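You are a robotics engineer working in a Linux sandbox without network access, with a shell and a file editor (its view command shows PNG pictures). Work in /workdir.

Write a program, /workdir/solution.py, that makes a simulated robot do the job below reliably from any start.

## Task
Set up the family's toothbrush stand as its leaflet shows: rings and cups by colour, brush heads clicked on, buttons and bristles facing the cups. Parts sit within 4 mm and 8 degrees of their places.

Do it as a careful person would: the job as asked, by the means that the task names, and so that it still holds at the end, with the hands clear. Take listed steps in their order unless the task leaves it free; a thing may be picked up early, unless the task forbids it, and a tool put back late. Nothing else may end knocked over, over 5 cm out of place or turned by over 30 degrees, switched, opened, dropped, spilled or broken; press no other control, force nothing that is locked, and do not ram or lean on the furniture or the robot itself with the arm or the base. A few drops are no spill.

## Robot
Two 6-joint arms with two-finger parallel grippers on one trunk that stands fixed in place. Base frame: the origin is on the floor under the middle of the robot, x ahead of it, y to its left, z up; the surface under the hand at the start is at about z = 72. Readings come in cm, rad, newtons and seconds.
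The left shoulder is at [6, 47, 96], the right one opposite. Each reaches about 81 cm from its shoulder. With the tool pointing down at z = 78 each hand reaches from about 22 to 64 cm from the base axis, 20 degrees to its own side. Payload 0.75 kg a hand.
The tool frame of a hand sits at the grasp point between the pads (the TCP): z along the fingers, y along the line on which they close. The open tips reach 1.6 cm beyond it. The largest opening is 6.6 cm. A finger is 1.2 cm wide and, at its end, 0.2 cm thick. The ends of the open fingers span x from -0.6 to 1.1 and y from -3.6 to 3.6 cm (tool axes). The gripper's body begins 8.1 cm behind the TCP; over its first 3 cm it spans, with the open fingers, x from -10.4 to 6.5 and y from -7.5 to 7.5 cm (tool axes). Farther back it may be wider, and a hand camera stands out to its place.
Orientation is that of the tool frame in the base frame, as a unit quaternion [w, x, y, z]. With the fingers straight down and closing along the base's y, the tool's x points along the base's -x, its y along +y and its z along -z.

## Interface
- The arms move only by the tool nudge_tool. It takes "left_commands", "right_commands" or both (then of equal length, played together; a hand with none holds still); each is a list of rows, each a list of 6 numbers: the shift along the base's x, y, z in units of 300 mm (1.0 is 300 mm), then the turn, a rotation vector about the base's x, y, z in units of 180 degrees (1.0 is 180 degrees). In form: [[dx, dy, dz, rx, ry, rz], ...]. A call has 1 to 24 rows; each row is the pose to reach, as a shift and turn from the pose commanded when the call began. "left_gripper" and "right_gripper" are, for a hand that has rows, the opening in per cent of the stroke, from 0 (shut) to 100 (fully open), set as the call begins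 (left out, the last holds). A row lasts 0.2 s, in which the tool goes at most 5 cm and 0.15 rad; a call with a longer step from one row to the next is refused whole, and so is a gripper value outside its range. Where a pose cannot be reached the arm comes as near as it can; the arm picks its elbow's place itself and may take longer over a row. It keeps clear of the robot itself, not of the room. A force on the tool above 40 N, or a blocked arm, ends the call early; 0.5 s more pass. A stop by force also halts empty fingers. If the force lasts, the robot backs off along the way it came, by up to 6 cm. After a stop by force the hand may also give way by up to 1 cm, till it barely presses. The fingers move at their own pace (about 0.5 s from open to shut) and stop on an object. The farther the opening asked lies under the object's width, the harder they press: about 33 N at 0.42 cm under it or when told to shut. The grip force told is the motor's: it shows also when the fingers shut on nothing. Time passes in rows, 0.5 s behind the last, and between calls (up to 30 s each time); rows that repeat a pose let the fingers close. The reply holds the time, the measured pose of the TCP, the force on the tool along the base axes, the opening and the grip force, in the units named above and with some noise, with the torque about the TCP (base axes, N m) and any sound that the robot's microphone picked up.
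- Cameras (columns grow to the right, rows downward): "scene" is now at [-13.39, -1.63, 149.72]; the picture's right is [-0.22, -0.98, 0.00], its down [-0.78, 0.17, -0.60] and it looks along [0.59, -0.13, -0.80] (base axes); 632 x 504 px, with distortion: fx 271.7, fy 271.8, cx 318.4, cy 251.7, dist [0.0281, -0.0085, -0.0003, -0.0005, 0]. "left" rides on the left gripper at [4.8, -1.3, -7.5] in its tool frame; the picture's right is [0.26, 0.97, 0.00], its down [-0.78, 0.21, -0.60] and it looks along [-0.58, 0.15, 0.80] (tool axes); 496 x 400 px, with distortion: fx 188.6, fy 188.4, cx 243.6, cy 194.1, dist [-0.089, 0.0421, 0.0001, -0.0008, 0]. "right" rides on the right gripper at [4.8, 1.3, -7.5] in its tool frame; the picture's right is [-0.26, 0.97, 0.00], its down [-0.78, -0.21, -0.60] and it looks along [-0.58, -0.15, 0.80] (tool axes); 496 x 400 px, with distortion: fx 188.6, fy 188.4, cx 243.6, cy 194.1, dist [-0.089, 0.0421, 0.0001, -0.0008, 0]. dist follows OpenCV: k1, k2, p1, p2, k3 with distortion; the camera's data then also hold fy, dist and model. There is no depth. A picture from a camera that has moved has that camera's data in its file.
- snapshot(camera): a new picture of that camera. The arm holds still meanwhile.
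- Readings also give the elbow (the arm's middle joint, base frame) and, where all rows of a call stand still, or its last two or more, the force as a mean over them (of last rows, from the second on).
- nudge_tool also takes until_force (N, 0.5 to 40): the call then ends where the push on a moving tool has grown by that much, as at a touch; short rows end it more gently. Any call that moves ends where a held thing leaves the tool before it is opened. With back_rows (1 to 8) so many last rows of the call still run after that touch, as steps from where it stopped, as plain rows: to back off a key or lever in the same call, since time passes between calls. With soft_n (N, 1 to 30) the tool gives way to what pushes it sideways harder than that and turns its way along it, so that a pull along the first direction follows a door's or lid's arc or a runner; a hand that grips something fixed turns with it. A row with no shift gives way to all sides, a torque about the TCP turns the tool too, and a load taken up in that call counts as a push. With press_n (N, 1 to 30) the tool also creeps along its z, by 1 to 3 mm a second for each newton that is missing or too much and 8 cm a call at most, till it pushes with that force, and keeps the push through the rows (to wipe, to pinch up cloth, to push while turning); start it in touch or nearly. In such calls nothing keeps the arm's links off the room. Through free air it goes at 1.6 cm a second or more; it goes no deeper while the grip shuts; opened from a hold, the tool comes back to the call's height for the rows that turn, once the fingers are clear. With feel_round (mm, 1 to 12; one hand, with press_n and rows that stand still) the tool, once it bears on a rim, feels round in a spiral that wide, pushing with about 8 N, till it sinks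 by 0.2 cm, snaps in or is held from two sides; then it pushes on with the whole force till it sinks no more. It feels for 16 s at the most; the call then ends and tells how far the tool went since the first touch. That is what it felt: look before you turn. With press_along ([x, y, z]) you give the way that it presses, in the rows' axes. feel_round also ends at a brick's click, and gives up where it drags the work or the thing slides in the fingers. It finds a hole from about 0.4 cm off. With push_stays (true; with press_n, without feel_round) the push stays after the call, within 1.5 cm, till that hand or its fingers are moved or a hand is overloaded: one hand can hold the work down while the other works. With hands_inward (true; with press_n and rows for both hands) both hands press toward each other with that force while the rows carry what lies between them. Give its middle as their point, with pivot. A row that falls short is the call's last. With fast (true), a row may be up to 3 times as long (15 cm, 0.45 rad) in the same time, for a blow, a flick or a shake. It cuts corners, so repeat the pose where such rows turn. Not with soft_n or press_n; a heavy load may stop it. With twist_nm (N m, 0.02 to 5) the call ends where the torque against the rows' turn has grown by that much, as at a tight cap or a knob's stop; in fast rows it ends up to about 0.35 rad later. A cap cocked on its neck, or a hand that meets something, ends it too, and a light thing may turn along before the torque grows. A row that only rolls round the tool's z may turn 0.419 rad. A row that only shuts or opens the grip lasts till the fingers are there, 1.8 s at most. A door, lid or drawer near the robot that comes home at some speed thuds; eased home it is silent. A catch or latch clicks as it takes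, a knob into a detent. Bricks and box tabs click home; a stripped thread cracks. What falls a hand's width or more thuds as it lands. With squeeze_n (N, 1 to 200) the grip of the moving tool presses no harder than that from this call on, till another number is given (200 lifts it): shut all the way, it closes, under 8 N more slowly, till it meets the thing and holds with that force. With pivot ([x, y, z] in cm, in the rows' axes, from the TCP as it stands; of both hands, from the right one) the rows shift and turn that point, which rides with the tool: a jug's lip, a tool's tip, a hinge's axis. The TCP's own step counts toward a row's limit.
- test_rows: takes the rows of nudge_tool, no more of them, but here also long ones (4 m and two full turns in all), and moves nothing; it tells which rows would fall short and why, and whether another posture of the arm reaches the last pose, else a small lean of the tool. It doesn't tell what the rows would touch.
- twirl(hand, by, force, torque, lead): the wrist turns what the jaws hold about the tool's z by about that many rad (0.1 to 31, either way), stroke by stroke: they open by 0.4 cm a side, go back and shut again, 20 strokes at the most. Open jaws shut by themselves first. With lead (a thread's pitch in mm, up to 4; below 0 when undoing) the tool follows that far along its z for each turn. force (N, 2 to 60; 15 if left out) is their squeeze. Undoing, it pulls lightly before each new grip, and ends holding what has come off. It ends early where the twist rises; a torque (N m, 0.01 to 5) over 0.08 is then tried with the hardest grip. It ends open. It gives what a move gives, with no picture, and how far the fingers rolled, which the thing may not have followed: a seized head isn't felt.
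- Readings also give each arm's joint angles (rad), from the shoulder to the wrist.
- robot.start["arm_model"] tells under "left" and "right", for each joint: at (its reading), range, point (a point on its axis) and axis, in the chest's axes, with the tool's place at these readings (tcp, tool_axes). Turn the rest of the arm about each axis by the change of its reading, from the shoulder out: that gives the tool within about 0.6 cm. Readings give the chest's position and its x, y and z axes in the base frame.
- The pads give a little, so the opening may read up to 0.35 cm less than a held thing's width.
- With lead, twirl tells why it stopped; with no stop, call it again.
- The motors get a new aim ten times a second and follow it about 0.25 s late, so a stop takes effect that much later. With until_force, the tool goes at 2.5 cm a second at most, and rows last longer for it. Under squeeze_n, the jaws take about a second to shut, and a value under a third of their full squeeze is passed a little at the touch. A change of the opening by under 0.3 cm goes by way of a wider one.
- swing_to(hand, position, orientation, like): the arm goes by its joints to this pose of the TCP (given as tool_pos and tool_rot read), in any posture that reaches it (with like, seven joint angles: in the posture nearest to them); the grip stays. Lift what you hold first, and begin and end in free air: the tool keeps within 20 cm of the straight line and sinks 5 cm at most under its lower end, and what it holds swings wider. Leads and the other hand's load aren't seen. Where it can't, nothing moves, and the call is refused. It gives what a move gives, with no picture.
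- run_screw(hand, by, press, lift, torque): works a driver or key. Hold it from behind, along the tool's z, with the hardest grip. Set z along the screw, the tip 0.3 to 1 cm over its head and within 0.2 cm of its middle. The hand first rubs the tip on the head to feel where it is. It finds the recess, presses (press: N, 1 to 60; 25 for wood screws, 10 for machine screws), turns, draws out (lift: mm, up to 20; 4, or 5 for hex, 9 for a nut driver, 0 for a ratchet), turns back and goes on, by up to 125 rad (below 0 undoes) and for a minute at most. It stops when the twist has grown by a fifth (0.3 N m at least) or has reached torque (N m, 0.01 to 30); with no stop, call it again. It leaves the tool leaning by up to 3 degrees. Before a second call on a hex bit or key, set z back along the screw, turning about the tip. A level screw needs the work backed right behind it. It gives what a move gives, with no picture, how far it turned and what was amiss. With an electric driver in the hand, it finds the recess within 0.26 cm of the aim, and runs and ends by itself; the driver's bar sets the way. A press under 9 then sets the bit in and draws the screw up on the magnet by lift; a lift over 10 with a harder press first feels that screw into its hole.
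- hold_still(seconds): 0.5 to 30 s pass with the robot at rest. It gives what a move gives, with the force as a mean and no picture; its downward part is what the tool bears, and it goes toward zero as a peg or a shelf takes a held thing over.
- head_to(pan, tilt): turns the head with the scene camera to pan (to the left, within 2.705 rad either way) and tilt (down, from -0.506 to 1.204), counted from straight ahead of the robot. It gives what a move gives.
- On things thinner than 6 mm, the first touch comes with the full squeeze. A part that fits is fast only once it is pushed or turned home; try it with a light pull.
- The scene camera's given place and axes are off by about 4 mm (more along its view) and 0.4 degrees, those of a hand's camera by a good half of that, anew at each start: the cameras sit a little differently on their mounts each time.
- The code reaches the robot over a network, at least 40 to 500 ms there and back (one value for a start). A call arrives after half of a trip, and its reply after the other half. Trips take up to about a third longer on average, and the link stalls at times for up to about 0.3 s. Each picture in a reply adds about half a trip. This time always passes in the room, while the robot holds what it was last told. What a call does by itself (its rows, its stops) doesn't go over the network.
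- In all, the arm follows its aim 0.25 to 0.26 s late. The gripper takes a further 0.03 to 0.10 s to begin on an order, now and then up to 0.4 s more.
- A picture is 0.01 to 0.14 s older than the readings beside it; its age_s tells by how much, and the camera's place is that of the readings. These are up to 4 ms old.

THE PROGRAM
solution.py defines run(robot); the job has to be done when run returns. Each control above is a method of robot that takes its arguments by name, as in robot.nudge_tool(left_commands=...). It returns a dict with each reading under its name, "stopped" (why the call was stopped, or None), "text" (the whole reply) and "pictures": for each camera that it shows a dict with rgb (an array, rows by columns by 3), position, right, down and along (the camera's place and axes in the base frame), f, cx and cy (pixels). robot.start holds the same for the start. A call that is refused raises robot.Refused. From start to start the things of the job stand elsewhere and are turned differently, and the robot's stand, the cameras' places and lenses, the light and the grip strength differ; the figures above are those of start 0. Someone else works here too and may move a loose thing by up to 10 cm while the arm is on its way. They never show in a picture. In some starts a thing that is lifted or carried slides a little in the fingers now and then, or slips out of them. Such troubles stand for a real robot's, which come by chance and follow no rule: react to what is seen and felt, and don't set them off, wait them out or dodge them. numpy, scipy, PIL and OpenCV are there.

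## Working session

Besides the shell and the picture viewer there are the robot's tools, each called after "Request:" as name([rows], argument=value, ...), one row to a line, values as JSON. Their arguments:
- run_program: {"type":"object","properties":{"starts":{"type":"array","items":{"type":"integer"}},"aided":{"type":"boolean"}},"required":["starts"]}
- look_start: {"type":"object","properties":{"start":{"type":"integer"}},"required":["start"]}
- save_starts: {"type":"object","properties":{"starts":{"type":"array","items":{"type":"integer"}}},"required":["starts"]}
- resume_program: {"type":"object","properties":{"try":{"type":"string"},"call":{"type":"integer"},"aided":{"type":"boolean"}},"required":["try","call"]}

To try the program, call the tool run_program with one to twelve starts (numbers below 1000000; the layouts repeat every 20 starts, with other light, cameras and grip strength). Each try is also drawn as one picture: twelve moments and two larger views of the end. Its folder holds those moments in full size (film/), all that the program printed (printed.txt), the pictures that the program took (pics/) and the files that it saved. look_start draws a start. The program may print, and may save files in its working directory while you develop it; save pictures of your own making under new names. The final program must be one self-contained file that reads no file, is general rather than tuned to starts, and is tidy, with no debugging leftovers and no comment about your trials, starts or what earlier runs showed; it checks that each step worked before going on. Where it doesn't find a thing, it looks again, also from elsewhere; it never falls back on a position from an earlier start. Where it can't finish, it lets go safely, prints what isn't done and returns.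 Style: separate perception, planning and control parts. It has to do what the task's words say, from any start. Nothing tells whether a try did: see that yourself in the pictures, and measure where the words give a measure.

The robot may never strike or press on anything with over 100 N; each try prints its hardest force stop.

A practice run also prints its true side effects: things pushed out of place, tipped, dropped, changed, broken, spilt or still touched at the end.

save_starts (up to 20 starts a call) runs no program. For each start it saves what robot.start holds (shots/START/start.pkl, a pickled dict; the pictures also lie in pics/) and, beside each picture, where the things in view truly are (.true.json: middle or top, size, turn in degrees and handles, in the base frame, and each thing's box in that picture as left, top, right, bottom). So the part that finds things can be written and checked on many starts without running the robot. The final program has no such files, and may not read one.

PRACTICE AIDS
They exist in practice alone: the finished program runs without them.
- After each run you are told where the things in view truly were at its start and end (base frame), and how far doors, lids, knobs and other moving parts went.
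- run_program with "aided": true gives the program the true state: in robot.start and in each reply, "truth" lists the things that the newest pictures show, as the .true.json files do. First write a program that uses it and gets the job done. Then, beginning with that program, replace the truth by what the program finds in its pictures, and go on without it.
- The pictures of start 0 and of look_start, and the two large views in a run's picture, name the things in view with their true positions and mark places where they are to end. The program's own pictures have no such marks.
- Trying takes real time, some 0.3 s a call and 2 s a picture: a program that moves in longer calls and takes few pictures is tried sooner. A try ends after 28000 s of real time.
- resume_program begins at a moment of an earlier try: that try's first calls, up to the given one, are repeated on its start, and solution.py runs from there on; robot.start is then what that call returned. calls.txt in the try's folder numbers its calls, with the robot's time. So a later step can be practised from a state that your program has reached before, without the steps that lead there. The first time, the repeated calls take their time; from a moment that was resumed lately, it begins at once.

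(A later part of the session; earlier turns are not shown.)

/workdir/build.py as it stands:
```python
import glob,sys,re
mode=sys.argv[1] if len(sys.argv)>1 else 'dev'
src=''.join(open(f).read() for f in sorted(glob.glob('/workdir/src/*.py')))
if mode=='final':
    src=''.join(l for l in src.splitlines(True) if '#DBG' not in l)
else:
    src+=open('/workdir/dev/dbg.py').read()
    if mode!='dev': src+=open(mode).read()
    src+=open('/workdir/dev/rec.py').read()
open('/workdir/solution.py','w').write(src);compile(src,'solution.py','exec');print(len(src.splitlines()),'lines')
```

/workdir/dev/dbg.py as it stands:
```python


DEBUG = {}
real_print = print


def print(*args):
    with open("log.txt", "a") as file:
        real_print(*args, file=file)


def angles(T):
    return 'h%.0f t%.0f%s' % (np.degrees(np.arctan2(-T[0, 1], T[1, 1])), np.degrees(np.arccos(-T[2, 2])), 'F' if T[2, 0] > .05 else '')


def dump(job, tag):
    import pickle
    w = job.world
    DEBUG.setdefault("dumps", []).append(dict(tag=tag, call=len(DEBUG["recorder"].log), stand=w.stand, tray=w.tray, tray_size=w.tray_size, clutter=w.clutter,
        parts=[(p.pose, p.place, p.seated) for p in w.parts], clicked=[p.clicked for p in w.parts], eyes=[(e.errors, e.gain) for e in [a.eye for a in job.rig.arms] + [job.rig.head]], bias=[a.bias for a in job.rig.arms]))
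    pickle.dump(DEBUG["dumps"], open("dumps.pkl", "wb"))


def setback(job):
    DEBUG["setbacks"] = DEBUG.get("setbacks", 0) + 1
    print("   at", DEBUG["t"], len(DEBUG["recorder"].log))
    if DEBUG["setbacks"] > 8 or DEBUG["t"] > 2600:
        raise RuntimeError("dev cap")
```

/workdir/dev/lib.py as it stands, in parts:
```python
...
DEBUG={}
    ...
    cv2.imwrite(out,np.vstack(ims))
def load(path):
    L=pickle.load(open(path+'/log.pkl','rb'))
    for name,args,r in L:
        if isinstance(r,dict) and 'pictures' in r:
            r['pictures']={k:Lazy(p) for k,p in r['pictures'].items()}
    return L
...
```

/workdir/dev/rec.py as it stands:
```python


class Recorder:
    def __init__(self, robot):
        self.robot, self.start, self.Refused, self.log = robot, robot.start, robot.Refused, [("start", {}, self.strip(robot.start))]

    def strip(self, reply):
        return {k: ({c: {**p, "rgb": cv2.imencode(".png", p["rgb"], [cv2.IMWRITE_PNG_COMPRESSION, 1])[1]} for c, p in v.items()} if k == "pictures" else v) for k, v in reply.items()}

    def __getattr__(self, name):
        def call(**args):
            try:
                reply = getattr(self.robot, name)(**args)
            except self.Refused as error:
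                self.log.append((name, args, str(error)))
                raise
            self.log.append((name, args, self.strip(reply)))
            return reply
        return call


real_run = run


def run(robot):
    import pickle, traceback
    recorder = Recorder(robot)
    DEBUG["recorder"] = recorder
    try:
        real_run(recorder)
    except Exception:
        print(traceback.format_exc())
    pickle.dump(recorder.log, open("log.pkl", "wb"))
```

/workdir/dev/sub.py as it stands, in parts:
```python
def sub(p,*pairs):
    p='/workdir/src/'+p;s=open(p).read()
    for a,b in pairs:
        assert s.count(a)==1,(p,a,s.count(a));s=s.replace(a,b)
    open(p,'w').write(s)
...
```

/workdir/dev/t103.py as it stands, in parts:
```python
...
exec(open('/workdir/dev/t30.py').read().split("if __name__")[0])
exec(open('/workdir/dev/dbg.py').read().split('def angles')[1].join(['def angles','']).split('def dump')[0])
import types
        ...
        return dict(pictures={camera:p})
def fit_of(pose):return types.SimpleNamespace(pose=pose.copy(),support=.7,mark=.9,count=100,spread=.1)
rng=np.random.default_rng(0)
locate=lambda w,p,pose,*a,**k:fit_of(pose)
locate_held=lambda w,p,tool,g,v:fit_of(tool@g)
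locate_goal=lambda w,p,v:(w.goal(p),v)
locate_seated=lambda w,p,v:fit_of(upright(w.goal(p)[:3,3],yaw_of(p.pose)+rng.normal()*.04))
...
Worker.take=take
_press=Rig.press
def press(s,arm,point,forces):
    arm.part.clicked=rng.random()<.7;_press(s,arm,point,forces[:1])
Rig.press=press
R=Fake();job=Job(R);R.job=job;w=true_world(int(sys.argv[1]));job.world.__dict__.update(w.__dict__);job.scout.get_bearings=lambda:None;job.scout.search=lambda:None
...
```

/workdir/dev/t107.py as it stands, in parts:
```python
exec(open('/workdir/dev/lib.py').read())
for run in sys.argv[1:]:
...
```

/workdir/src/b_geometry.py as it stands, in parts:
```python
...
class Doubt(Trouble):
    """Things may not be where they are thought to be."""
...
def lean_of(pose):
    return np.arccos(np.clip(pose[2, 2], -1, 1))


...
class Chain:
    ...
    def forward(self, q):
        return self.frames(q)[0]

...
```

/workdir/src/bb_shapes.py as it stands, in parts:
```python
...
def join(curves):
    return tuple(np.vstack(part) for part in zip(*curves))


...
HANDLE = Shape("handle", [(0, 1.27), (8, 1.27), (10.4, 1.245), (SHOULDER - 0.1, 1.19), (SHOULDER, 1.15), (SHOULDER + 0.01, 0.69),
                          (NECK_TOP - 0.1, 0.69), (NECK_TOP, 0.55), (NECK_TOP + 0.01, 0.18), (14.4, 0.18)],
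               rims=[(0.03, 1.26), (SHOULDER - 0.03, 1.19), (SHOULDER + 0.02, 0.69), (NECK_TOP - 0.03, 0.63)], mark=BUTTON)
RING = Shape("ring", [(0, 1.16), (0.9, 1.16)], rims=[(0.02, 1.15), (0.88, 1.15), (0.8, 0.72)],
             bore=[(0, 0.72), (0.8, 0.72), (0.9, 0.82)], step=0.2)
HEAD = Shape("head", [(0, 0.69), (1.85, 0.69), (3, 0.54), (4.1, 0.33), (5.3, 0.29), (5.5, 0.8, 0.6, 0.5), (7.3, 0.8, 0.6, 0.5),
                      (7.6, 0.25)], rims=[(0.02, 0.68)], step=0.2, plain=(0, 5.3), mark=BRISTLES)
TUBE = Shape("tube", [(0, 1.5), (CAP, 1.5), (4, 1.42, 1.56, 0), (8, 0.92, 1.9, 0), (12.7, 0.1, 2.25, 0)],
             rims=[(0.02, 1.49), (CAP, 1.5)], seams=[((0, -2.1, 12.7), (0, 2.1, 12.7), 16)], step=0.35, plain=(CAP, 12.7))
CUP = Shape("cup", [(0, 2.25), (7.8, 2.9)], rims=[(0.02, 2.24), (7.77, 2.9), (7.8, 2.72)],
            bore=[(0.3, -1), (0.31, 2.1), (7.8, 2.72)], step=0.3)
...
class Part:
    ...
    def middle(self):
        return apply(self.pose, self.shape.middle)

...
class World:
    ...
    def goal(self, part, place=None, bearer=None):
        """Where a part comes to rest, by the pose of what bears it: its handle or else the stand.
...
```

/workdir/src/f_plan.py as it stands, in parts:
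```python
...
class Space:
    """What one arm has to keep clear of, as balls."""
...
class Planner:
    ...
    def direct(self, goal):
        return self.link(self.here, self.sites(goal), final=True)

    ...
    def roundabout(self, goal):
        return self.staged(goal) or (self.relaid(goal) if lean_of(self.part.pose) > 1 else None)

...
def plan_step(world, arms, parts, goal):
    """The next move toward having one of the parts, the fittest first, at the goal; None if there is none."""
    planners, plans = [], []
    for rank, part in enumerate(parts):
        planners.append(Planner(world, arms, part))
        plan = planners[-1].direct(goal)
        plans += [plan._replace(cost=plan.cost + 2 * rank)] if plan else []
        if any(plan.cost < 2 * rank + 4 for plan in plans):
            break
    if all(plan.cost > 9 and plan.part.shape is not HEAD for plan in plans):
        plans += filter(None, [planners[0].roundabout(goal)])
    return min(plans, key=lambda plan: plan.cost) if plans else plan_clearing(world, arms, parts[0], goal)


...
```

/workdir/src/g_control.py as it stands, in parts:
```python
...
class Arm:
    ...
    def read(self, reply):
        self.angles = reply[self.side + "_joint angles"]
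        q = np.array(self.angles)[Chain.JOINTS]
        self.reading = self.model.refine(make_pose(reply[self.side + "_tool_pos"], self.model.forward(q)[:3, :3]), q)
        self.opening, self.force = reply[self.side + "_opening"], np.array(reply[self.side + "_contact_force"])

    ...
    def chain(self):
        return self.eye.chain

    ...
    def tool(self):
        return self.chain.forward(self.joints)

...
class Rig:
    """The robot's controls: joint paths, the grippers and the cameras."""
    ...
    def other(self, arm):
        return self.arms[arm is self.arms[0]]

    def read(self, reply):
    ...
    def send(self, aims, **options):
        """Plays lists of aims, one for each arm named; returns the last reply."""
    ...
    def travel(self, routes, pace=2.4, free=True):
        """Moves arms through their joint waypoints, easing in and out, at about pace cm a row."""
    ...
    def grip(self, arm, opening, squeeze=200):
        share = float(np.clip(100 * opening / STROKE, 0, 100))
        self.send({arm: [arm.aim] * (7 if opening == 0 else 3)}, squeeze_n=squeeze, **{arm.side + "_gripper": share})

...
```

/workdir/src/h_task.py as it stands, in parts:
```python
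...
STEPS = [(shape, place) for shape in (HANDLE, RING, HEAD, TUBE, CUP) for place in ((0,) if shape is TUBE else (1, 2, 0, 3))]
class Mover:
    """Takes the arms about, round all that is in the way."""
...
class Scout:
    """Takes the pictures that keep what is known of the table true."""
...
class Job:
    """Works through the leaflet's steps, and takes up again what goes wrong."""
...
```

```bash
cd /workdir; grep -v "cand\|glide" runs/020_start37/log.txt | cut -c1-150 | head -60; grep -h "left the tool" runs/*/log.txt runs/*/printed.txt 2>/dev/null | cut -c1-100 | sort | uniq -c; grep -l "left the tool" runs/*/log.txt runs/*/printed.txt
```

```text
stand 0.4133341 0.48876928892325083
handle 1 left final 4.8 h17 t50 h-10 t50 59.4 41
   seen 0.59 n 183 [-0.01 -0.03  0.05] lean 0.4 102.7 50
   at grasp [ 0.2  0.  -1.3]
   gripped 2.48 2.5 [-0.1  0.4 -1.4] 53
   held 0.62 n 133 spread 0.06 [ 0.19 -0.02 -0.26] [ 0.6  2.  -0.8] 2.48
STOP stopped in row 6 (left hand): the held thing left the tool; the commanded pose is now the measured one []
Setback: the arm was stopped: stopped in row 6 (left hand): the held thing left the tool; the commanded pose is now the measured one.
   at 117.1 57
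handle 1 left final 5.5 h-71 t42 h-60 t42 185.6 99
   seen 0.46 n 192 [ 0.03 -0.    0.03] lean 0.2 225.1 106
   at grasp [-1.4 -0.3 -1.3]
   gripped 2.48 2.5 [-1.   0.  -1.5] 109
   held 0.59 n 148 spread 0.05 [ 0.27 -0.15 -0.31] [ 1.1  2.2 -1. ] 2.48
   held 0.51 n 161 spread 0.05 [-0.45  0.23  0.35] [-0.8 -2.7  0.8] 2.48
   goal fit 0.36 n 649 spread 0.05 [ 0.08 -0.2   0.07] [array([ 0., -0., -0.]), array([-0.11,  0.02,  0.18])]
   held 0.61 n 289 spread 0.02 [ 0.29 -0.18 -0.16] [ 0.7  2.3 -0.7] 2.48
   hover aside 0.46 above -0.06 lean 2.5 turn 0.3 277.5 122
   goal fit 0.31 n 647 spread 0.05 [ 0.11 -0.25 -0.  ] [array([ 0., -0., -0.]), array([-0.12, -0.04,  0.21])]
   held 0.58 n 289 spread 0.02 [0.02 0.02 0.02] [-0.1  0.1  0.1] 2.48
   hover aside 0.19 above -0.53 lean 0.4 turn 0.4 280.8 125
   goal fit 0.28 n 637 spread 0.04 [ 0.01 -0.22  0.01] [array([ 0., -0., -0.]), array([-0.07, -0.03,  0.05])]
   held 0.59 n 295 spread 0.02 [-0.06 -0.02 -0.08] [ 0.  -0.2 -0. ] 2.48
   hover aside 0.21 above -0.26 lean 0.5 turn -0.5 284.0 128
   goal fit 0.27 n 640 spread 0.04 [ 0.15 -0.33 -0.12] [array([ 0.  , -0.01, -0.  ]), array([-0.04,  0.03,  0.1 ])]
   held 0.61 n 290 spread 0.02 [ 0.01 -0.    0.02] [-0.   0.1  0. ] 2.48
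   hover aside 0.48 above -0.17 lean 0.5 turn 0.5 294.0 136
   goal fit 0.27 n 633 spread 0.05 [ 0.19 -0.41 -0.16] [array([ 0.  , -0.01, -0.01]), array([-0.11,  0.11,  0.2 ])]
   held 0.58 n 297 spread 0.02 [0.03 0.14 0.05] [-0.4  0.5  0.4] 2.48
   hover aside 0.27 above 0.68 lean 0.6 turn 0.3 297.2 139
   goal fit 0.26 n 632 spread 0.05 [ 0.22 -0.43 -0.15] [array([ 0.  , -0.01, -0.  ]), array([-0.09,  0.09,  0.13])]
   held 0.60 n 294 spread 0.02 [ 0.01 -0.1  -0.  ] [ 0.2 -0.2 -0.3] 2.48
   hover aside 0.16 above 0.17 lean 0.6 turn 0.0 300.4 142
   again [ 1.7 -2.1 11.1] [-2.9  2.   1.5]
   down [ 1.7 -3.2  0.6] [-1.9  0.   0.5] 310.2 148
   goal fit 0.36 n 945 spread 0.09 [-0.04 -0.03  0.1 ] [array([-0.02,  0.05,  0.08]), array([-0.06,  0.11,  0.08]), array([ 0.08, -0.16, -0.16]), arra
   seat handle 0.51 mark 0.91 n 578 fronts 2 aside 0.16 above -0.18 lean 0.4 turn -3.7 343.4 165
handle 2 right final 1.2 h85 t35 h30 t35 343.4 165
   seen 0.60 n 182 [-0.02 -0.15  0.04] lean 0.5 367.5 177
   at grasp [-0.5 -0.6  0. ]
   gripped 2.48 2.54 [-0.5 -0.6 -0.1] 180
   held 0.67 n 122 spread 0.03 [-0.1   0.12 -0.04] [-0.7 -0.1  0.5] 2.48
   held 0.62 n 123 spread 0.03 [ 0.2  -0.05  0.22] [ 0.3  0.8 -0.2] 2.48
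   goal fit 0.37 n 757 spread 0.03 [0.01 0.01 0.07] [array([-0., -0.,  0.]), array([0.02, 0.08, 0.03])]
   held 0.55 n 261 spread 0.02 [-0.02 -0.08  0.07] [ 0.5 -1.  -0.4] 2.48
   hover aside 0.14 above -0.13 lean 1.3 turn 0.3 400.4 192
   again [0.6 0.7 8.5] [ 1.6 -0.4  1.8]
   down [1.4 1.4 0.4] [-6.1 -4.1  0.4] 409.9 198
   goal fit 0.45 n 1158 spread 0.09 [0.04 0.02 0.06] [array([-0.  , -0.06, -0.01]), array([ 0.01, -0.  ,  0.01]), array([ 0.  , -0.01,  0.01]), array(
   seat handle 0.57 mark 0.80 n 588 fronts 2 aside 0.21 above -0.17 lean 0.2 turn -2.5 433.7 210
handle 0 right staged 2.5 h50 t25 h70 t25 433.7 210
   seen 0.59 n 190 [0.11 0.03 0.03] lean 0.3 452.3 220
   at grasp [ 0.  -0.4 -0.3]
   gripped 2.49 2.54 [-0.1 -0.5 -0.3] 223
   held 0.61 n 118 spread 0.03 [ 0.08  0.06 -0.14] [-0.1  0.3  0.1] 2.49
   held 0.56 n 116 spread 0.03 [-0.11  0.05  0.08] [-0.2 -1.1  0.1] 2.49
   staged 0.62 [-0.04 -0.24  0.08] 481.3 234
handle 0 left final 1.9 h-70 t35 h-50 t35 481.3 234
   seen 0.51 n 182 [ 0.13  0.52 -0.09] lean 0.8 503.7 246
Setback: the handle has moved.
      1 STOP stopped in row 6 (left hand): the held thing left the tool; the commanded pose is now the measu
      1 STOP stopped in row 7 (left hand): the held thing left the tool; the commanded pose is now the measu
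      1 STOP stopped in row 7 (right hand): the held thing left the tool; the commanded pose is now the meas
      1 STOP stopped in row 9 (left hand): the held thing left the tool; the commanded pose is now the measu
      1 Setback: the arm was stopped: stopped in row 6 (left hand): the held thing left the tool; the comman
      1 Setback: the arm was stopped: stopped in row 7 (left hand): the held thing left the tool; the comman
      1 Setback: the arm was stopped: stopped in row 7 (right hand): the held thing left the tool; the comma
      1 Setback: the arm was stopped: stopped in row 9 (left hand): the held thing left the tool; the comman
runs/020_start32/log.txt
runs/020_start35/log.txt
runs/020_start37/log.txt
```

```bash
cd /workdir; python3 - <<'E'
exec(open('/workdir/dev/sub.py').read())
sub('f_plan.py',
('''    """The next move toward having one of the parts, the fittest first, at the goal; None if there is none."""
    planners, plans = [], []
''','''    """The next move toward having one of the parts at the goal, one that has fallen or else the fittest; None if there is none."""
    for planner in (Planner(world, arms, part) for part in parts if len(parts) > 1 and lean_of(part.pose) > 0.5):
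        if plan := planner.direct(goal) or planner.roundabout(goal):
            return plan
    planners, plans = [], []
'''))
s=open('dev/rec.py').read()
s=s.replace('''    pickle.dump(recorder.log, open("log.pkl", "wb"))''','''    data = pickle.dumps(recorder.log)
    for i in range(0, len(data), 30000000):
        open("log.pkl.%d" % (i // 30000000), "wb").write(data[i:i + 30000000])''')
open('dev/rec.py','w').write(s)
s=open('dev/lib.py').read()
s=s.replace('''def load(path):
    L=pickle.load(open(path+'/log.pkl','rb'))''','''def load(path):
    L=pickle.loads(b''.join(open(f,'rb').read() for f in sorted(glob.glob(path+'/log.pkl*'))))''')
open('dev/lib.py','w').write(s)
s=open('dev/dbg.py').read()
s=s.replace('''DEBUG["setbacks"] > 8 or DEBUG["t"] > 2600''','''DEBUG["setbacks"] > DEBUG.get("most", 10) or DEBUG["t"] > DEBUG.get("cap", 2900)''')
open('dev/dbg.py','w').write(s)
s=open('dev/t103.py').read()
s=s.replace("count=100,spread=.1)","count=100,spread=.1,merit=.88)")
s=s.replace("locate_held=lambda w,p,tool,g,v:fit_of(tool@g)","locate_held=lambda w,p,tool,g,v:(fit_of(tool@g),False);DEBUG['slides']=[]")
s=s.replace("(w.goal(p),v)","(w.goal(p),v,True)")
s=s.replace('''_press=Rig.press
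def press(s,arm,point,forces):
    arm.part.clicked=rng.random()<.7;_press(s,arm,point,forces[:1])
Rig.press=press''','''_press=Rig.presses
def press(s,arm,point,forces):
    arm.part.clicked=rng.random()<.7;return _press(s,arm,point,forces[:1])
Rig.presses=press''')
open('dev/t103.py','w').write(s)
E
export OMP_NUM_THREADS=1 OPENBLAS_NUM_THREADS=1; (timeout 560 python3 dev/t103.py 0 > /tmp/smoke.txt 2>&1 &) 
python3 - <<'E'
import json,glob
T={}
for n in range(20):
    t=json.load(open(glob.glob(f'/workdir/shots/{n}/pics/*scene*.true.json')[0]))['things']
    T[n]=[x['centre'][:2] for x in t if 'tube' in x['name']]
print(T)
E
df -h /workdir | tail -1; du -sh runs
```

```text
{0: [[39.5, -17.1]], 1: [[47.9, -33.9]], 2: [[39.4, -41.3]], 3: [[45.9, -33.8]], 4: [[40.6, -17.4]], 5: [[48.9, -30.8]], 6: [[43.2, -6.0]], 7: [[41.8, -20.8]], 8: [[45.2, -9.7]], 9: [[34.3, -31.1]], 10: [[32.7, -38.8]], 11: [[37.5, -28.8]], 12: [[35.6, -36.9]], 13: [[35.9, -14.3]], 14: [[71.5, -19.8]], 15: [[47.2, -33.2]], 16: [[34.8, -39.5]], 17: [[31.1, -38.5]], 18: [[30.4, -33.9]], 19: [[33.7, -28.6]]}
/dev/vda        252G  2.2G   79G   3% /
637M	runs
```

```bash
cd /workdir; cat > dev/exp_drop.py <<'E'


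TUBES = {0: (39.5, -17.1), 1: (47.9, -33.9), 2: (39.4, -41.3), 3: (45.9, -33.8), 4: (40.6, -17.4), 5: (48.9, -30.8), 6: (43.2, -6.0), 7: (41.8, -20.8), 8: (45.2, -9.7), 9: (34.3, -31.1), 10: (32.7, -38.8), 11: (37.5, -28.8), 12: (35.6, -36.9), 13: (35.9, -14.3), 14: (71.5, -19.8), 15: (47.2, -33.2), 16: (34.8, -39.5), 17: (31.1, -38.5), 18: (30.4, -33.9), 19: (33.7, -28.6)}
H1, H2, R1, D1, T0, C1 = (HANDLE, 1), (HANDLE, 2), (RING, 1), (HEAD, 1), (TUBE, 0), (CUP, 1)
SCENES = {1: ([H1], .1), 2: ([H1], .25), 3: ([H1], .4), 6: ([H1], .55), 7: ([H1, H2], .2), 9: ([H1], .75), 10: ([H1], 1.0), 12: ([H1, H2], .9),
          15: ([H1, R1, D1], .3), 16: ([H1, R1, D1], .85), 17: ([H1, R1], .8), 14: ([T0], None), 18: ([T0], .6),
          0: ([H1], .15), 4: ([H1], .3), 5: ([H1], .6), 8: ([H1, H2], .5), 11: ([H1], .85), 13: ([C1], .5), 19: ([H1, H2], .1)}
plain_bearings, plain_visit = Scout.get_bearings, Mover.visit


def get_bearings(self):
    plain_bearings(self)
    tube = next(p for p in self.world.parts if p.shape is TUBE)
    layout = min(TUBES, key=lambda n: np.linalg.norm(tube.middle[:2] - TUBES[n]))
    STEPS[:], DEBUG["share"] = SCENES[layout]
    DEBUG["cap"], DEBUG["most"] = 750 + 200 * len(STEPS), 5
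    print("LAYOUT", layout, DEBUG["share"])


def visit(self, arm, goals, space=None):
    if arm.part and DEBUG["share"] and (arm.part.shape, arm.part.place) == STEPS[-1]:
        route = Space(self.world, arm, self.rig.other(arm)).route(goals[0], arm.opening, (arm.part.shape, arm.in_hand))
        corners = [arm.joints] + [q for waypoints, _ in route for q in waypoints]
        path = np.vstack([np.linspace(a, b, 21)[1:] for a, b in zip(corners, corners[1:])])
        length = np.cumsum(np.linalg.norm(np.diff([arm.chain.forward(q)[:3, 3] for q in [arm.joints, *path]], axis=0), axis=1))
        count = min(np.searchsorted(length, DEBUG["share"] * length[-1]), len(path) - 1)
        self.rig.travel({arm: list(path[19:count:20]) + [path[count]]}, 1.8)
        DEBUG["share"] = None
        print("DROP at", arm.part.pose[:3, 3].round(1), DEBUG["t"], len(DEBUG["recorder"].log))
        self.rig.grip(arm, arm.opening + 0.5)
        self.rig.send({arm: [arm.aim] * 5})
        raise Doubt("forced drop")
    return plain_visit(self, arm, goals, space)


Scout.get_bearings, Mover.visit = get_bearings, visit
Scout.search_plain = Scout.search
Job.look_back = lambda self: None
Job.recheck = lambda self, parts: None
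E
sleep 240; tail -5 /tmp/smoke.txt; grep -c . /tmp/smoke.txt; grep Setback /tmp/smoke.txt
```

```text
   glide 0.25 [1.9 1.2 1.9] [0 0 0]
   glide 0 [-0.   0.4 -7. ] [0 0 0]
   down [-0.8  0.  -2.8] [0 0 0] 1356.0000000000018 0
   seat yellow cup 0.70 mark 0.90 n 100 fronts 0 aside 0.00 above 0.00 lean 0.0 turn 0.0 1359.8000000000018 0
[] 1373.2000000000019
298
```

```bash
cd /workdir; python3 build.py dev/exp_drop.py; rm -rf /tmp/src_021; cp -r src /tmp/src_021
```

```text
2586 lines
```

Request:
run_program(starts=[1,2,3,6,7,9,10,12,15,16,17,14], aided=true)

```text
start 1: the program ran to its end; ended at 353 s after 165 calls; force stops 0; side effects: none; picture: runs/021_start1/film.png
truly, at the start (base frame, cm): toothbrush handle middle [57.5, 22.0, 80.1], turned -65.0 degrees; blue name ring middle [34.4, -4.9, 73.3], turned -125.0 degrees; blue rinsing cup middle [42.5, -23.5, 76.8], turned -90.0 degrees; toothbrush handle middle [57.5, -20.5, 80.1], turned -130.0 degrees; pink name ring middle [29.7, 8.5, 73.3], turned -126.0 degrees; pink rinsing cup middle [30.4, 22.8, 76.8], turned -71.0 degrees; toothbrush handle middle [52.0, 27.2, 80.1], turned -105.0 degrees; green name ring middle [28.8, -9.5, 73.3], turned -170.0 degrees; green rinsing cup middle [44.9, 25.0, 76.8], turned -26.0 degrees; toothbrush handle middle [52.0, -25.2, 80.1], turned -35.0 degrees; yellow name ring middle [34.0, 3.2, 73.3], turned -37.0 degrees; yellow rinsing cup middle [31.3, -20.0, 76.8], turned 98.0 degrees; orange toothpaste tube middle [47.9, -33.9, 78.3], turned 92.0 degrees; brush head middle [38.3, 11.6, 76.7], turned -120.0 degrees; brush head middle [38.3, 4.4, 76.7], turned -70.0 degrees; brush head middle [38.4, -2.7, 76.7], turned -40.0 degrees
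truly, at the end (base frame, cm): toothbrush handle middle [57.2, 6.2, 80.7], turned -91.0 degrees; blue name ring middle [34.4, -4.9, 73.3], turned -125.0 degrees; blue rinsing cup middle [42.5, -23.5, 76.8], turned -90.0 degrees; toothbrush handle middle [57.5, -20.5, 80.1], turned -130.0 degrees; pink name ring middle [29.7, 8.5, 73.3], turned -127.0 degrees; pink rinsing cup middle [30.4, 22.8, 76.8], turned -72.0 degrees; toothbrush handle middle [52.0, 27.2, 80.1], turned -105.0 degrees; green name ring middle [28.8, -9.5, 73.3], turned -170.0 degrees; green rinsing cup middle [44.9, 25.0, 76.8], turned -26.0 degrees; toothbrush handle middle [52.0, -25.2, 80.1], turned -35.0 degrees; yellow name ring middle [34.0, 3.2, 73.3], turned -37.0 degrees; yellow rinsing cup middle [31.3, -20.0, 76.8], turned 98.0 degrees; orange toothpaste tube middle [47.9, -33.9, 78.3], turned 92.0 degrees; brush head middle [38.3, 11.6, 76.7], turned -120.0 degrees; brush head middle [38.3, 4.4, 76.7], turned -70.0 degrees; brush head middle [38.4, -2.7, 76.7], turned -40.0 degrees

start 2: the program ran to its end; ended at 151 s after 93 calls; force stops 0; side effects: none; picture: runs/021_start2/film.png
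truly, at the start (base frame, cm): toothbrush handle middle [57.5, 22.0, 80.1], turned -65.0 degrees; blue name ring middle [30.5, -2.2, 73.3], turned -15.0 degrees; blue rinsing cup middle [40.8, -26.4, 76.8], turned 163.0 degrees; toothbrush handle middle [57.5, -20.5, 80.1], turned -130.0 degrees; pink name ring middle [31.5, 10.0, 73.3], turned -90.0 degrees; pink rinsing cup middle [31.9, 16.9, 76.8], turned 151.0 degrees; toothbrush handle middle [52.0, 27.2, 80.1], turned -105.0 degrees; green name ring middle [29.8, -7.9, 73.3], turned -168.0 degrees; green rinsing cup middle [40.8, 26.9, 76.8], turned 76.0 degrees; toothbrush handle middle [52.0, -25.2, 80.1], turned -35.0 degrees; yellow name ring middle [34.2, 4.3, 73.3], turned -62.0 degrees; yellow rinsing cup middle [31.3, -14.9, 76.8], turned -95.0 degrees; orange toothpaste tube middle [39.4, -41.3, 78.3], turned -81.0 degrees; brush head middle [38.3, 11.6, 76.7], turned -120.0 degrees; brush head middle [38.3, 4.4, 76.7], turned -70.0 degrees; brush head middle [38.4, -2.7, 76.7], turned -40.0 degrees
truly, at the end (base frame, cm): toothbrush handle middle [57.2, 6.2, 80.7], turned -90.0 degrees; blue name ring middle [30.5, -2.2, 73.3], turned -15.0 degrees; blue rinsing cup middle [40.8, -26.4, 76.8], turned 163.0 degrees; toothbrush handle middle [57.5, -20.5, 80.1], turned -130.0 degrees; pink name ring middle [31.5, 10.0, 73.3], turned -90.0 degrees; pink rinsing cup middle [31.9, 16.9, 76.8], turned 151.0 degrees; toothbrush handle middle [52.0, 27.2, 80.1], turned -105.0 degrees; green name ring middle [29.8, -7.9, 73.3], turned -168.0 degrees; green rinsing cup middle [40.8, 26.9, 76.8], turned 76.0 degrees; toothbrush handle middle [52.0, -25.2, 80.1], turned -35.0 degrees; yellow name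 ring middle [34.2, 4.3, 73.3], turned -62.0 degrees; yellow rinsing cup middle [31.3, -14.9, 76.8], turned -95.0 degrees; orange toothpaste tube middle [39.4, -41.3, 78.3], turned -81.0 degrees; brush head middle [38.3, 11.6, 76.7], turned -120.0 degrees; brush head middle [38.3, 4.4, 76.7], turned -70.0 degrees; brush head middle [38.4, -2.7, 76.7], turned -40.0 degrees

start 3: the program ran to its end; ended at 385 s after 148 calls; force stops 0; side effects: none; picture: runs/021_start3/film.png
truly, at the start (base frame, cm): toothbrush handle middle [57.5, 27.0, 80.1], turned -65.0 degrees; blue name ring middle [28.3, 3.9, 73.3], turned 24.0 degrees; blue rinsing cup middle [44.0, -18.7, 76.8], turned -84.0 degrees; toothbrush handle middle [57.5, -15.5, 80.1], turned -130.0 degrees; pink name ring middle [26.6, 18.8, 72.4], turned -128.0 degrees; pink rinsing cup middle [30.5, 27.0, 76.8], turned -46.0 degrees; toothbrush handle middle [52.0, 32.2, 80.1], turned -105.0 degrees; green name ring middle [27.0, -1.1, 72.9], turned 71.0 degrees; green rinsing cup middle [41.5, 30.5, 76.8], turned -90.0 degrees; toothbrush handle middle [52.0, -20.2, 80.1], turned -35.0 degrees; yellow name ring middle [28.6, 9.7, 73.3], turned 147.0 degrees; yellow rinsing cup middle [29.4, -11.3, 76.8], turned 122.0 degrees; orange toothpaste tube middle [45.9, -33.8, 78.3], turned -150.0 degrees; brush head middle [38.3, 16.6, 76.7], turned -120.0 degrees; brush head middle [38.3, 9.4, 76.7], turned -70.0 degrees; brush head middle [38.4, 2.3, 76.7], turned -40.0 degrees
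truly, at the end (base frame, cm): toothbrush handle middle [57.2, 11.2, 80.7], turned -91.0 degrees; blue name ring middle [28.3, 3.9, 73.3], turned 24.0 degrees; blue rinsing cup middle [44.0, -18.7, 76.8], turned -84.0 degrees; toothbrush handle middle [57.5, -15.5, 80.1], turned -130.0 degrees; pink name ring middle [26.6, 18.8, 72.4], turned -128.0 degrees; pink rinsing cup middle [30.5, 27.0, 76.8], turned -46.0 degrees; toothbrush handle middle [52.0, 32.2, 80.1], turned -105.0 degrees; green name ring middle [27.0, -1.1, 72.9], turned 71.0 degrees; green rinsing cup middle [41.5, 30.5, 76.8], turned -90.0 degrees; toothbrush handle middle [52.0, -20.2, 80.1], turned -35.0 degrees; yellow name ring middle [28.6, 9.7, 73.3], turned 147.0 degrees; yellow rinsing cup middle [29.4, -11.3, 76.8], turned 122.0 degrees; orange toothpaste tube middle [45.9, -33.8, 78.3], turned -150.0 degrees; brush head middle [38.3, 16.6, 76.7], turned -120.0 degrees; brush head middle [38.3, 9.4, 76.7], turned -70.0 degrees; brush head middle [38.4, 2.3, 76.7], turned -40.0 degrees

start 6: the program ran to its end; ended at 328 s after 149 calls; force stops 0; side effects: none; picture: runs/021_start6/film.png
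truly, at the start (base frame, cm): toothbrush handle middle [57.5, 32.0, 80.1], turned -65.0 degrees; blue name ring middle [26.4, 5.2, 72.4], turned 82.0 degrees; blue rinsing cup middle [47.4, -25.3, 75.9], turned 143.0 degrees; toothbrush handle middle [57.5, -10.5, 80.1], turned -130.0 degrees; pink name ring middle [26.6, 16.2, 72.4], turned -123.0 degrees; pink rinsing cup middle [32.3, 30.6, 76.8], turned 66.0 degrees; toothbrush handle middle [52.0, 37.2, 80.1], turned -105.0 degrees; green name ring middle [33.1, 1.8, 73.3], turned -134.0 degrees; green rinsing cup middle [44.7, 33.6, 76.8], turned 28.0 degrees; toothbrush handle middle [52.0, -15.2, 80.1], turned -35.0 degrees; yellow name ring middle [34.3, 14.2, 73.3], turned -3.0 degrees; yellow rinsing cup middle [30.6, -5.0, 76.8], turned 17.0 degrees; orange toothpaste tube middle [43.2, -6.0, 79.2], turned 92.0 degrees; brush head middle [38.3, 21.6, 76.7], turned -120.0 degrees; brush head middle [38.3, 14.4, 76.7], turned -70.0 degrees; brush head middle [38.4, 7.3, 76.7], turned -40.0 degrees
truly, at the end (base frame, cm): toothbrush handle middle [51.1, 20.7, 76.2], turned -66.0 degrees; blue name ring middle [26.4, 5.2, 72.4], turned 82.0 degrees; blue rinsing cup middle [47.4, -25.3, 75.9], turned 143.0 degrees; toothbrush handle middle [57.5, -10.5, 80.1], turned -130.0 degrees; pink name ring middle [26.6, 16.2, 72.4], turned -123.0 degrees; pink rinsing cup middle [32.3, 30.6, 76.8], turned 66.0 degrees; toothbrush handle middle [57.0, 16.2, 80.7], turned -90.0 degrees; green name ring middle [33.1, 1.8, 73.3], turned -134.0 degrees; green rinsing cup middle [44.7, 33.6, 76.8], turned 28.0 degrees; toothbrush handle middle [52.0, -15.2, 80.1], turned -35.0 degrees; yellow name ring middle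 [34.3, 14.2, 73.3], turned -3.0 degrees; yellow rinsing cup middle [30.6, -5.0, 76.8], turned 17.0 degrees; orange toothpaste tube middle [43.2, -6.0, 79.2], turned 92.0 degrees; brush head middle [38.3, 21.6, 76.7], turned -120.0 degrees; brush head middle [38.3, 14.4, 76.7], turned -70.0 degrees; brush head middle [38.4, 7.3, 76.7], turned -40.0 degrees

start 7: the program ran to its end; ended at 677 s after 299 calls; force stops 0; side effects: none; picture: runs/021_start7/film.png
truly, at the start (base frame, cm): toothbrush handle middle [62.5, 27.0, 80.1], turned -65.0 degrees; blue name ring middle [31.4, 5.3, 72.4], turned -58.0 degrees; blue rinsing cup middle [50.5, -20.2, 76.8], turned 174.0 degrees; toothbrush handle middle [62.5, -15.5, 80.1], turned -130.0 degrees; pink name ring middle [39.1, 13.4, 73.3], turned 39.0 degrees; pink rinsing cup middle [37.5, 23.5, 76.8], turned -90.0 degrees; toothbrush handle middle [57.0, 32.2, 80.1], turned -105.0 degrees; green name ring middle [30.9, -7.6, 72.4], turned -65.0 degrees; green rinsing cup middle [45.8, 25.1, 76.8], turned -163.0 degrees; toothbrush handle middle [57.0, -20.2, 80.1], turned -35.0 degrees; yellow name ring middle [36.5, 9.0, 73.3], turned -90.0 degrees; yellow rinsing cup middle [33.4, -17.8, 76.8], turned 90.0 degrees; orange toothpaste tube middle [41.8, -20.8, 79.2], turned 135.0 degrees; brush head middle [43.3, 16.6, 76.7], turned -120.0 degrees; brush head middle [43.3, 9.4, 76.7], turned -70.0 degrees; brush head middle [43.4, 2.3, 76.7], turned -40.0 degrees
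truly, at the end (base frame, cm): toothbrush handle middle [62.1, 11.2, 80.7], turned -89.0 degrees; blue name ring middle [31.4, 5.3, 72.4], turned -58.0 degrees; blue rinsing cup middle [50.5, -20.2, 76.8], turned 174.0 degrees; toothbrush handle middle [62.5, -15.5, 80.1], turned -130.0 degrees; pink name ring middle [39.1, 13.4, 73.3], turned 39.0 degrees; pink rinsing cup middle [37.5, 23.5, 76.8], turned -90.0 degrees; toothbrush handle middle [62.2, 0.8, 80.7], turned -89.0 degrees; green name ring middle [30.9, -7.6, 72.4], turned -65.0 degrees; green rinsing cup middle [45.8, 25.1, 76.8], turned -163.0 degrees; toothbrush handle middle [57.0, -20.2, 80.1], turned -35.0 degrees; yellow name ring middle [36.5, 9.0, 73.3], turned -90.0 degrees; yellow rinsing cup middle [33.4, -17.8, 76.8], turned 90.0 degrees; orange toothpaste tube middle [41.8, -20.8, 79.2], turned 135.0 degrees; brush head middle [43.3, 16.6, 76.7], turned -120.0 degrees; brush head middle [43.3, 9.4, 76.7], turned -70.0 degrees; brush head middle [43.4, 2.3, 76.7], turned -40.0 degrees

start 9: the program did not end by itself; ended at 136 s after 85 calls; force stops 0; side effects: none; picture: runs/021_start9/film.png
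truly, at the start (base frame, cm): toothbrush handle middle [62.5, 17.0, 80.1], turned -65.0 degrees; blue name ring middle [36.5, -7.0, 73.3], turned -90.0 degrees; blue rinsing cup middle [49.9, -28.9, 76.8], turned 74.0 degrees; toothbrush handle middle [62.5, -25.5, 80.1], turned -130.0 degrees; pink name ring middle [32.0, 3.5, 72.9], turned 166.0 degrees; pink rinsing cup middle [35.3, 14.3, 76.8], turned 75.0 degrees; toothbrush handle middle [57.0, 22.2, 80.1], turned -105.0 degrees; green name ring middle [36.5, -13.0, 73.3], turned -90.0 degrees; green rinsing cup middle [40.8, 24.3, 76.8], turned -88.0 degrees; toothbrush handle middle [57.0, -30.2, 80.1], turned -35.0 degrees; yellow name ring middle [32.5, -2.8, 73.0], turned 156.0 degrees; yellow rinsing cup middle [35.5, -19.4, 76.8], turned -175.0 degrees; orange toothpaste tube middle [34.3, -31.1, 79.2], turned -17.0 degrees; brush head middle [43.3, 6.6, 76.7], turned -120.0 degrees; brush head middle [43.3, -0.6, 76.7], turned -70.0 degrees; brush head middle [43.4, -7.7, 76.7], turned -40.0 degrees
truly, at the end (base frame, cm): toothbrush handle middle [62.5, 17.0, 80.1], turned -65.0 degrees; blue name ring middle [36.5, -7.0, 73.3], turned -90.0 degrees; blue rinsing cup middle [49.9, -28.9, 76.8], turned 74.0 degrees; toothbrush handle middle [62.5, -25.5, 80.1], turned -130.0 degrees; pink name ring middle [32.0, 3.5, 72.9], turned 166.0 degrees; pink rinsing cup middle [35.3, 14.3, 76.8], turned 75.0 degrees; toothbrush handle middle [62.2, 1.2, 80.7], turned -93.0 degrees; green name ring middle [36.5, -13.0, 73.3], turned -90.0 degrees; green rinsing cup middle [40.8, 24.3, 76.8], turned -88.0 degrees; toothbrush handle middle [57.0, -30.2, 80.1], turned -35.0 degrees; yellow name ring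 middle [32.5, -2.8, 73.0], turned 156.0 degrees; yellow rinsing cup middle [35.5, -19.4, 76.8], turned -174.0 degrees; orange toothpaste tube middle [34.3, -31.1, 79.2], turned -16.0 degrees; brush head middle [43.3, 6.6, 76.7], turned -120.0 degrees; brush head middle [43.3, -0.6, 76.7], turned -70.0 degrees; brush head middle [43.4, -7.7, 76.7], turned -40.0 degrees

start 10: the simulator could not run this start; take another

start 12: the program ran to its end; ended at 342 s after 168 calls; force stops 0; side effects: none; picture: runs/021_start12/film.png
truly, at the start (base frame, cm): toothbrush handle middle [57.5, 22.0, 80.1], turned -65.0 degrees; blue name ring middle [28.4, 0.0, 73.3], turned 1.0 degrees; blue rinsing cup middle [41.0, -27.1, 76.8], turned -45.0 degrees; toothbrush handle middle [57.5, -20.5, 80.1], turned -130.0 degrees; pink name ring middle [30.3, 13.8, 73.3], turned 5.0 degrees; pink rinsing cup middle [32.5, 23.3, 76.8], turned 32.0 degrees; toothbrush handle middle [52.0, 27.2, 80.1], turned -105.0 degrees; green name ring middle [26.0, -8.0, 72.4], turned -61.0 degrees; green rinsing cup middle [41.5, 25.5, 76.8], turned -90.0 degrees; toothbrush handle middle [52.0, -25.2, 80.1], turned -35.0 degrees; yellow name ring middle [33.2, 2.3, 73.3], turned 88.0 degrees; yellow rinsing cup middle [32.2, -19.7, 76.8], turned -173.0 degrees; orange toothpaste tube middle [35.6, -36.9, 78.3], turned -177.0 degrees; brush head middle [38.3, 11.6, 76.7], turned -120.0 degrees; brush head middle [38.3, 4.4, 76.7], turned -70.0 degrees; brush head middle [38.4, -2.7, 76.7], turned -40.0 degrees
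truly, at the end (base frame, cm): toothbrush handle middle [57.2, 6.2, 80.7], turned -90.0 degrees; blue name ring middle [28.4, 0.0, 73.3], turned 1.0 degrees; blue rinsing cup middle [41.0, -27.1, 76.8], turned -45.0 degrees; toothbrush handle middle [57.1, -4.1, 80.7], turned -90.0 degrees; pink name ring middle [30.3, 13.8, 73.3], turned 5.0 degrees; pink rinsing cup middle [32.5, 23.3, 76.8], turned 32.0 degrees; toothbrush handle middle [52.0, 27.2, 80.1], turned -105.0 degrees; green name ring middle [26.0, -8.0, 72.4], turned -61.0 degrees; green rinsing cup middle [41.5, 25.5, 76.8], turned -90.0 degrees; toothbrush handle middle [52.0, -25.2, 80.1], turned -35.0 degrees; yellow name ring middle [33.2, 2.3, 73.3], turned 88.0 degrees; yellow rinsing cup middle [32.2, -19.7, 76.8], turned -173.0 degrees; orange toothpaste tube middle [35.6, -36.9, 78.3], turned -177.0 degrees; brush head middle [38.3, 11.6, 76.7], turned -120.0 degrees; brush head middle [38.3, 4.4, 76.7], turned -70.0 degrees; brush head middle [38.4, -2.7, 76.7], turned -40.0 degrees

start 15: the program ran to its end; ended at 674 s after 299 calls; force stops 0; side effects: none; picture: runs/021_start15/film.png
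truly, at the start (base frame, cm): toothbrush handle middle [62.5, 27.0, 80.1], turned -65.0 degrees; blue name ring middle [33.3, 1.0, 73.3], turned 180.0 degrees; blue rinsing cup middle [46.1, -21.2, 76.8], turned 97.0 degrees; toothbrush handle middle [62.5, -15.5, 80.1], turned -130.0 degrees; pink name ring middle [31.6, 11.5, 72.4], turned 65.0 degrees; pink rinsing cup middle [38.9, 27.1, 76.8], turned 176.0 degrees; toothbrush handle middle [57.0, 32.2, 80.1], turned -105.0 degrees; green name ring middle [36.5, -3.0, 73.3], turned -90.0 degrees; green rinsing cup middle [46.5, 30.5, 76.8], turned -90.0 degrees; toothbrush handle middle [57.0, -20.2, 80.1], turned -35.0 degrees; yellow name ring middle [32.2, 6.1, 73.0], turned 76.0 degrees; yellow rinsing cup middle [35.3, -9.2, 76.8], turned 103.0 degrees; orange toothpaste tube middle [47.2, -33.2, 78.3], turned 162.0 degrees; brush head middle [43.3, 16.6, 76.7], turned -120.0 degrees; brush head middle [43.3, 9.4, 76.7], turned -70.0 degrees; brush head middle [43.4, 2.3, 76.7], turned -40.0 degrees
truly, at the end (base frame, cm): toothbrush handle middle [62.1, 11.2, 80.7], turned -89.0 degrees; blue name ring middle [33.3, 1.0, 73.3], turned -180.0 degrees; blue rinsing cup middle [46.1, -21.2, 76.8], turned 97.0 degrees; toothbrush handle middle [62.5, -15.5, 80.1], turned -130.0 degrees; pink name ring middle [62.2, 11.2, 85.7], turned 27.0 degrees; pink rinsing cup middle [38.9, 27.1, 76.8], turned 176.0 degrees; toothbrush handle middle [57.0, 32.2, 80.1], turned -105.0 degrees; green name ring middle [36.5, -3.0, 73.3], turned -90.0 degrees; green rinsing cup middle [46.5, 30.5, 76.8], turned -90.0 degrees; toothbrush handle middle [57.0, -20.2, 80.1], turned -35.0 degrees; yellow name ring middle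 [32.1, 6.1, 72.9], turned 76.0 degrees; yellow rinsing cup middle [35.3, -9.2, 76.8], turned 103.0 degrees; orange toothpaste tube middle [47.2, -33.2, 78.3], turned 162.0 degrees; brush head middle [43.3, 16.6, 76.7], turned -120.0 degrees; brush head middle [61.9, 11.2, 90.0], turned -87.0 degrees; brush head middle [43.4, 2.3, 76.7], turned -40.0 degrees

start 16: the program did not end by itself; ended at 221 s after 115 calls; force stops 0; side effects: teeth handle0 is still touched; picture: runs/021_start16/film.png
truly, at the start (base frame, cm): toothbrush handle middle [57.5, 22.0, 80.1], turned -65.0 degrees; blue name ring middle [28.7, -3.8, 73.3], turned -164.0 degrees; blue rinsing cup middle [44.5, -20.7, 76.8], turned 9.0 degrees; toothbrush handle middle [57.5, -20.5, 80.1], turned -130.0 degrees; pink name ring middle [33.7, 8.0, 73.3], turned -18.0 degrees; pink rinsing cup middle [30.6, 22.2, 76.8], turned 51.0 degrees; toothbrush handle middle [52.0, 27.2, 80.1], turned -105.0 degrees; green name ring middle [31.5, -8.0, 73.3], turned -90.0 degrees; green rinsing cup middle [41.5, 25.5, 76.8], turned -90.0 degrees; toothbrush handle middle [52.0, -25.2, 80.1], turned -35.0 degrees; yellow name ring middle [28.5, 6.0, 73.3], turned -1.0 degrees; yellow rinsing cup middle [28.8, -14.7, 76.8], turned -154.0 degrees; orange toothpaste tube middle [34.8, -39.5, 78.3], turned -139.0 degrees; brush head middle [38.3, 11.6, 76.7], turned -120.0 degrees; brush head middle [38.3, 4.4, 76.7], turned -70.0 degrees; brush head middle [38.4, -2.7, 76.7], turned -40.0 degrees
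truly, at the end (base frame, cm): toothbrush handle middle [57.3, 6.7, 84.0], turned -91.0 degrees; blue name ring middle [28.7, -3.8, 73.3], turned -164.0 degrees; blue rinsing cup middle [44.5, -20.7, 76.8], turned 9.0 degrees; toothbrush handle middle [57.5, -20.5, 80.1], turned -130.0 degrees; pink name ring middle [33.7, 8.0, 73.3], turned -18.0 degrees; pink rinsing cup middle [30.6, 22.2, 76.8], turned 51.0 degrees; toothbrush handle middle [52.0, 27.2, 80.1], turned -105.0 degrees; green name ring middle [31.5, -8.0, 73.3], turned -90.0 degrees; green rinsing cup middle [41.5, 25.5, 76.8], turned -90.0 degrees; toothbrush handle middle [52.0, -25.2, 80.1], turned -35.0 degrees; yellow name ring middle [28.5, 6.0, 73.3], turned -1.0 degrees; yellow rinsing cup middle [28.8, -14.7, 76.8], turned -154.0 degrees; orange toothpaste tube middle [34.8, -39.5, 78.3], turned -139.0 degrees; brush head middle [38.3, 11.6, 76.7], turned -120.0 degrees; brush head middle [38.3, 4.4, 76.7], turned -70.0 degrees; brush head middle [38.4, -2.7, 76.7], turned -40.0 degrees

start 17: the program ran to its end; ended at 466 s after 199 calls; force stops 0; side effects: none; picture: runs/021_start17/film.png
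truly, at the start (base frame, cm): toothbrush handle middle [57.5, 17.0, 80.1], turned -65.0 degrees; blue name ring middle [33.6, -8.0, 73.3], turned 132.0 degrees; blue rinsing cup middle [43.3, -31.7, 76.8], turned -115.0 degrees; toothbrush handle middle [57.5, -25.5, 80.1], turned -130.0 degrees; pink name ring middle [26.1, 16.4, 72.4], turned -91.0 degrees; pink rinsing cup middle [32.5, 13.5, 76.8], turned -90.0 degrees; toothbrush handle middle [52.0, 22.2, 80.1], turned -105.0 degrees; green name ring middle [33.1, -14.1, 73.3], turned -59.0 degrees; green rinsing cup middle [45.9, 24.4, 76.8], turned -85.0 degrees; toothbrush handle middle [52.0, -30.2, 80.1], turned -35.0 degrees; yellow name ring middle [29.5, -2.3, 73.3], turned -61.0 degrees; yellow rinsing cup middle [34.5, -21.5, 76.8], turned 165.0 degrees; orange toothpaste tube middle [31.1, -38.5, 78.3], turned 174.0 degrees; brush head middle [38.3, 6.6, 76.7], turned -120.0 degrees; brush head middle [38.3, -0.6, 76.7], turned -70.0 degrees; brush head middle [38.4, -7.7, 76.7], turned -40.0 degrees
truly, at the end (base frame, cm): toothbrush handle middle [57.1, 1.2, 80.7], turned -91.0 degrees; blue name ring middle [33.6, -8.0, 73.3], turned 132.0 degrees; blue rinsing cup middle [43.3, -31.7, 76.8], turned -115.0 degrees; toothbrush handle middle [57.5, -25.5, 80.1], turned -130.0 degrees; pink name ring middle [57.2, 1.2, 85.7], turned -62.0 degrees; pink rinsing cup middle [32.5, 13.5, 76.8], turned -90.0 degrees; toothbrush handle middle [52.0, 22.2, 80.1], turned -105.0 degrees; green name ring middle [33.1, -14.1, 73.3], turned -59.0 degrees; green rinsing cup middle [45.9, 24.4, 76.8], turned -85.0 degrees; toothbrush handle middle [52.0, -30.2, 80.1], turned -35.0 degrees; yellow name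 ring middle [29.5, -2.3, 73.3], turned -61.0 degrees; yellow rinsing cup middle [34.5, -21.5, 76.8], turned 165.0 degrees; orange toothpaste tube middle [31.1, -38.5, 78.3], turned 174.0 degrees; brush head middle [38.3, 6.6, 76.7], turned -120.0 degrees; brush head middle [38.3, -0.6, 76.7], turned -70.0 degrees; brush head middle [38.4, -7.7, 76.7], turned -40.0 degrees

start 14: the program ran to its end; ended at 326 s after 154 calls; force stops 0; side effects: none; picture: runs/021_start14/film.png
truly, at the start (base frame, cm): toothbrush handle middle [57.5, 27.0, 80.1], turned -65.0 degrees; blue name ring middle [25.8, 5.9, 72.4], turned 81.0 degrees; blue rinsing cup middle [41.5, -15.5, 76.8], turned 125.0 degrees; toothbrush handle middle [57.5, -15.5, 80.1], turned -130.0 degrees; pink name ring middle [26.4, 17.3, 72.4], turned -145.0 degrees; pink rinsing cup middle [32.5, 23.5, 76.8], turned -90.0 degrees; toothbrush handle middle [52.0, 32.2, 80.1], turned -105.0 degrees; green name ring middle [34.7, -2.2, 73.3], turned 175.0 degrees; green rinsing cup middle [42.0, 27.9, 76.8], turned -33.0 degrees; toothbrush handle middle [52.0, -20.2, 80.1], turned -35.0 degrees; yellow name ring middle [33.2, 10.8, 73.3], turned -177.0 degrees; yellow rinsing cup middle [32.7, -9.4, 76.8], turned 176.0 degrees; orange toothpaste tube middle [71.5, -19.8, 73.0], turned 89.0 degrees; brush head middle [38.3, 16.6, 76.7], turned -120.0 degrees; brush head middle [38.3, 9.4, 76.7], turned -70.0 degrees; brush head middle [38.4, 2.3, 76.7], turned -40.0 degrees
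truly, at the end (base frame, cm): toothbrush handle middle [57.5, 27.0, 80.1], turned -65.0 degrees; blue name ring middle [25.8, 5.9, 72.4], turned 81.0 degrees; blue rinsing cup middle [41.5, -15.5, 76.8], turned 125.0 degrees; toothbrush handle middle [57.5, -15.5, 80.1], turned -130.0 degrees; pink name ring middle [26.4, 17.3, 72.4], turned -145.0 degrees; pink rinsing cup middle [32.5, 23.5, 76.8], turned -90.0 degrees; toothbrush handle middle [52.0, 32.2, 80.1], turned -105.0 degrees; green name ring middle [34.7, -2.2, 73.3], turned 175.0 degrees; green rinsing cup middle [42.0, 27.9, 76.8], turned -33.0 degrees; toothbrush handle middle [52.0, -20.2, 80.1], turned -35.0 degrees; yellow name ring middle [33.2, 10.8, 73.3], turned -177.0 degrees; yellow rinsing cup middle [32.7, -9.4, 76.8], turned 176.0 degrees; orange toothpaste tube middle [71.5, -19.8, 73.0], turned 89.0 degrees; brush head middle [38.3, 16.6, 76.7], turned -120.0 degrees; brush head middle [38.3, 9.4, 76.7], turned -70.0 degrees; brush head middle [38.4, 2.3, 76.7], turned -40.0 degrees
```

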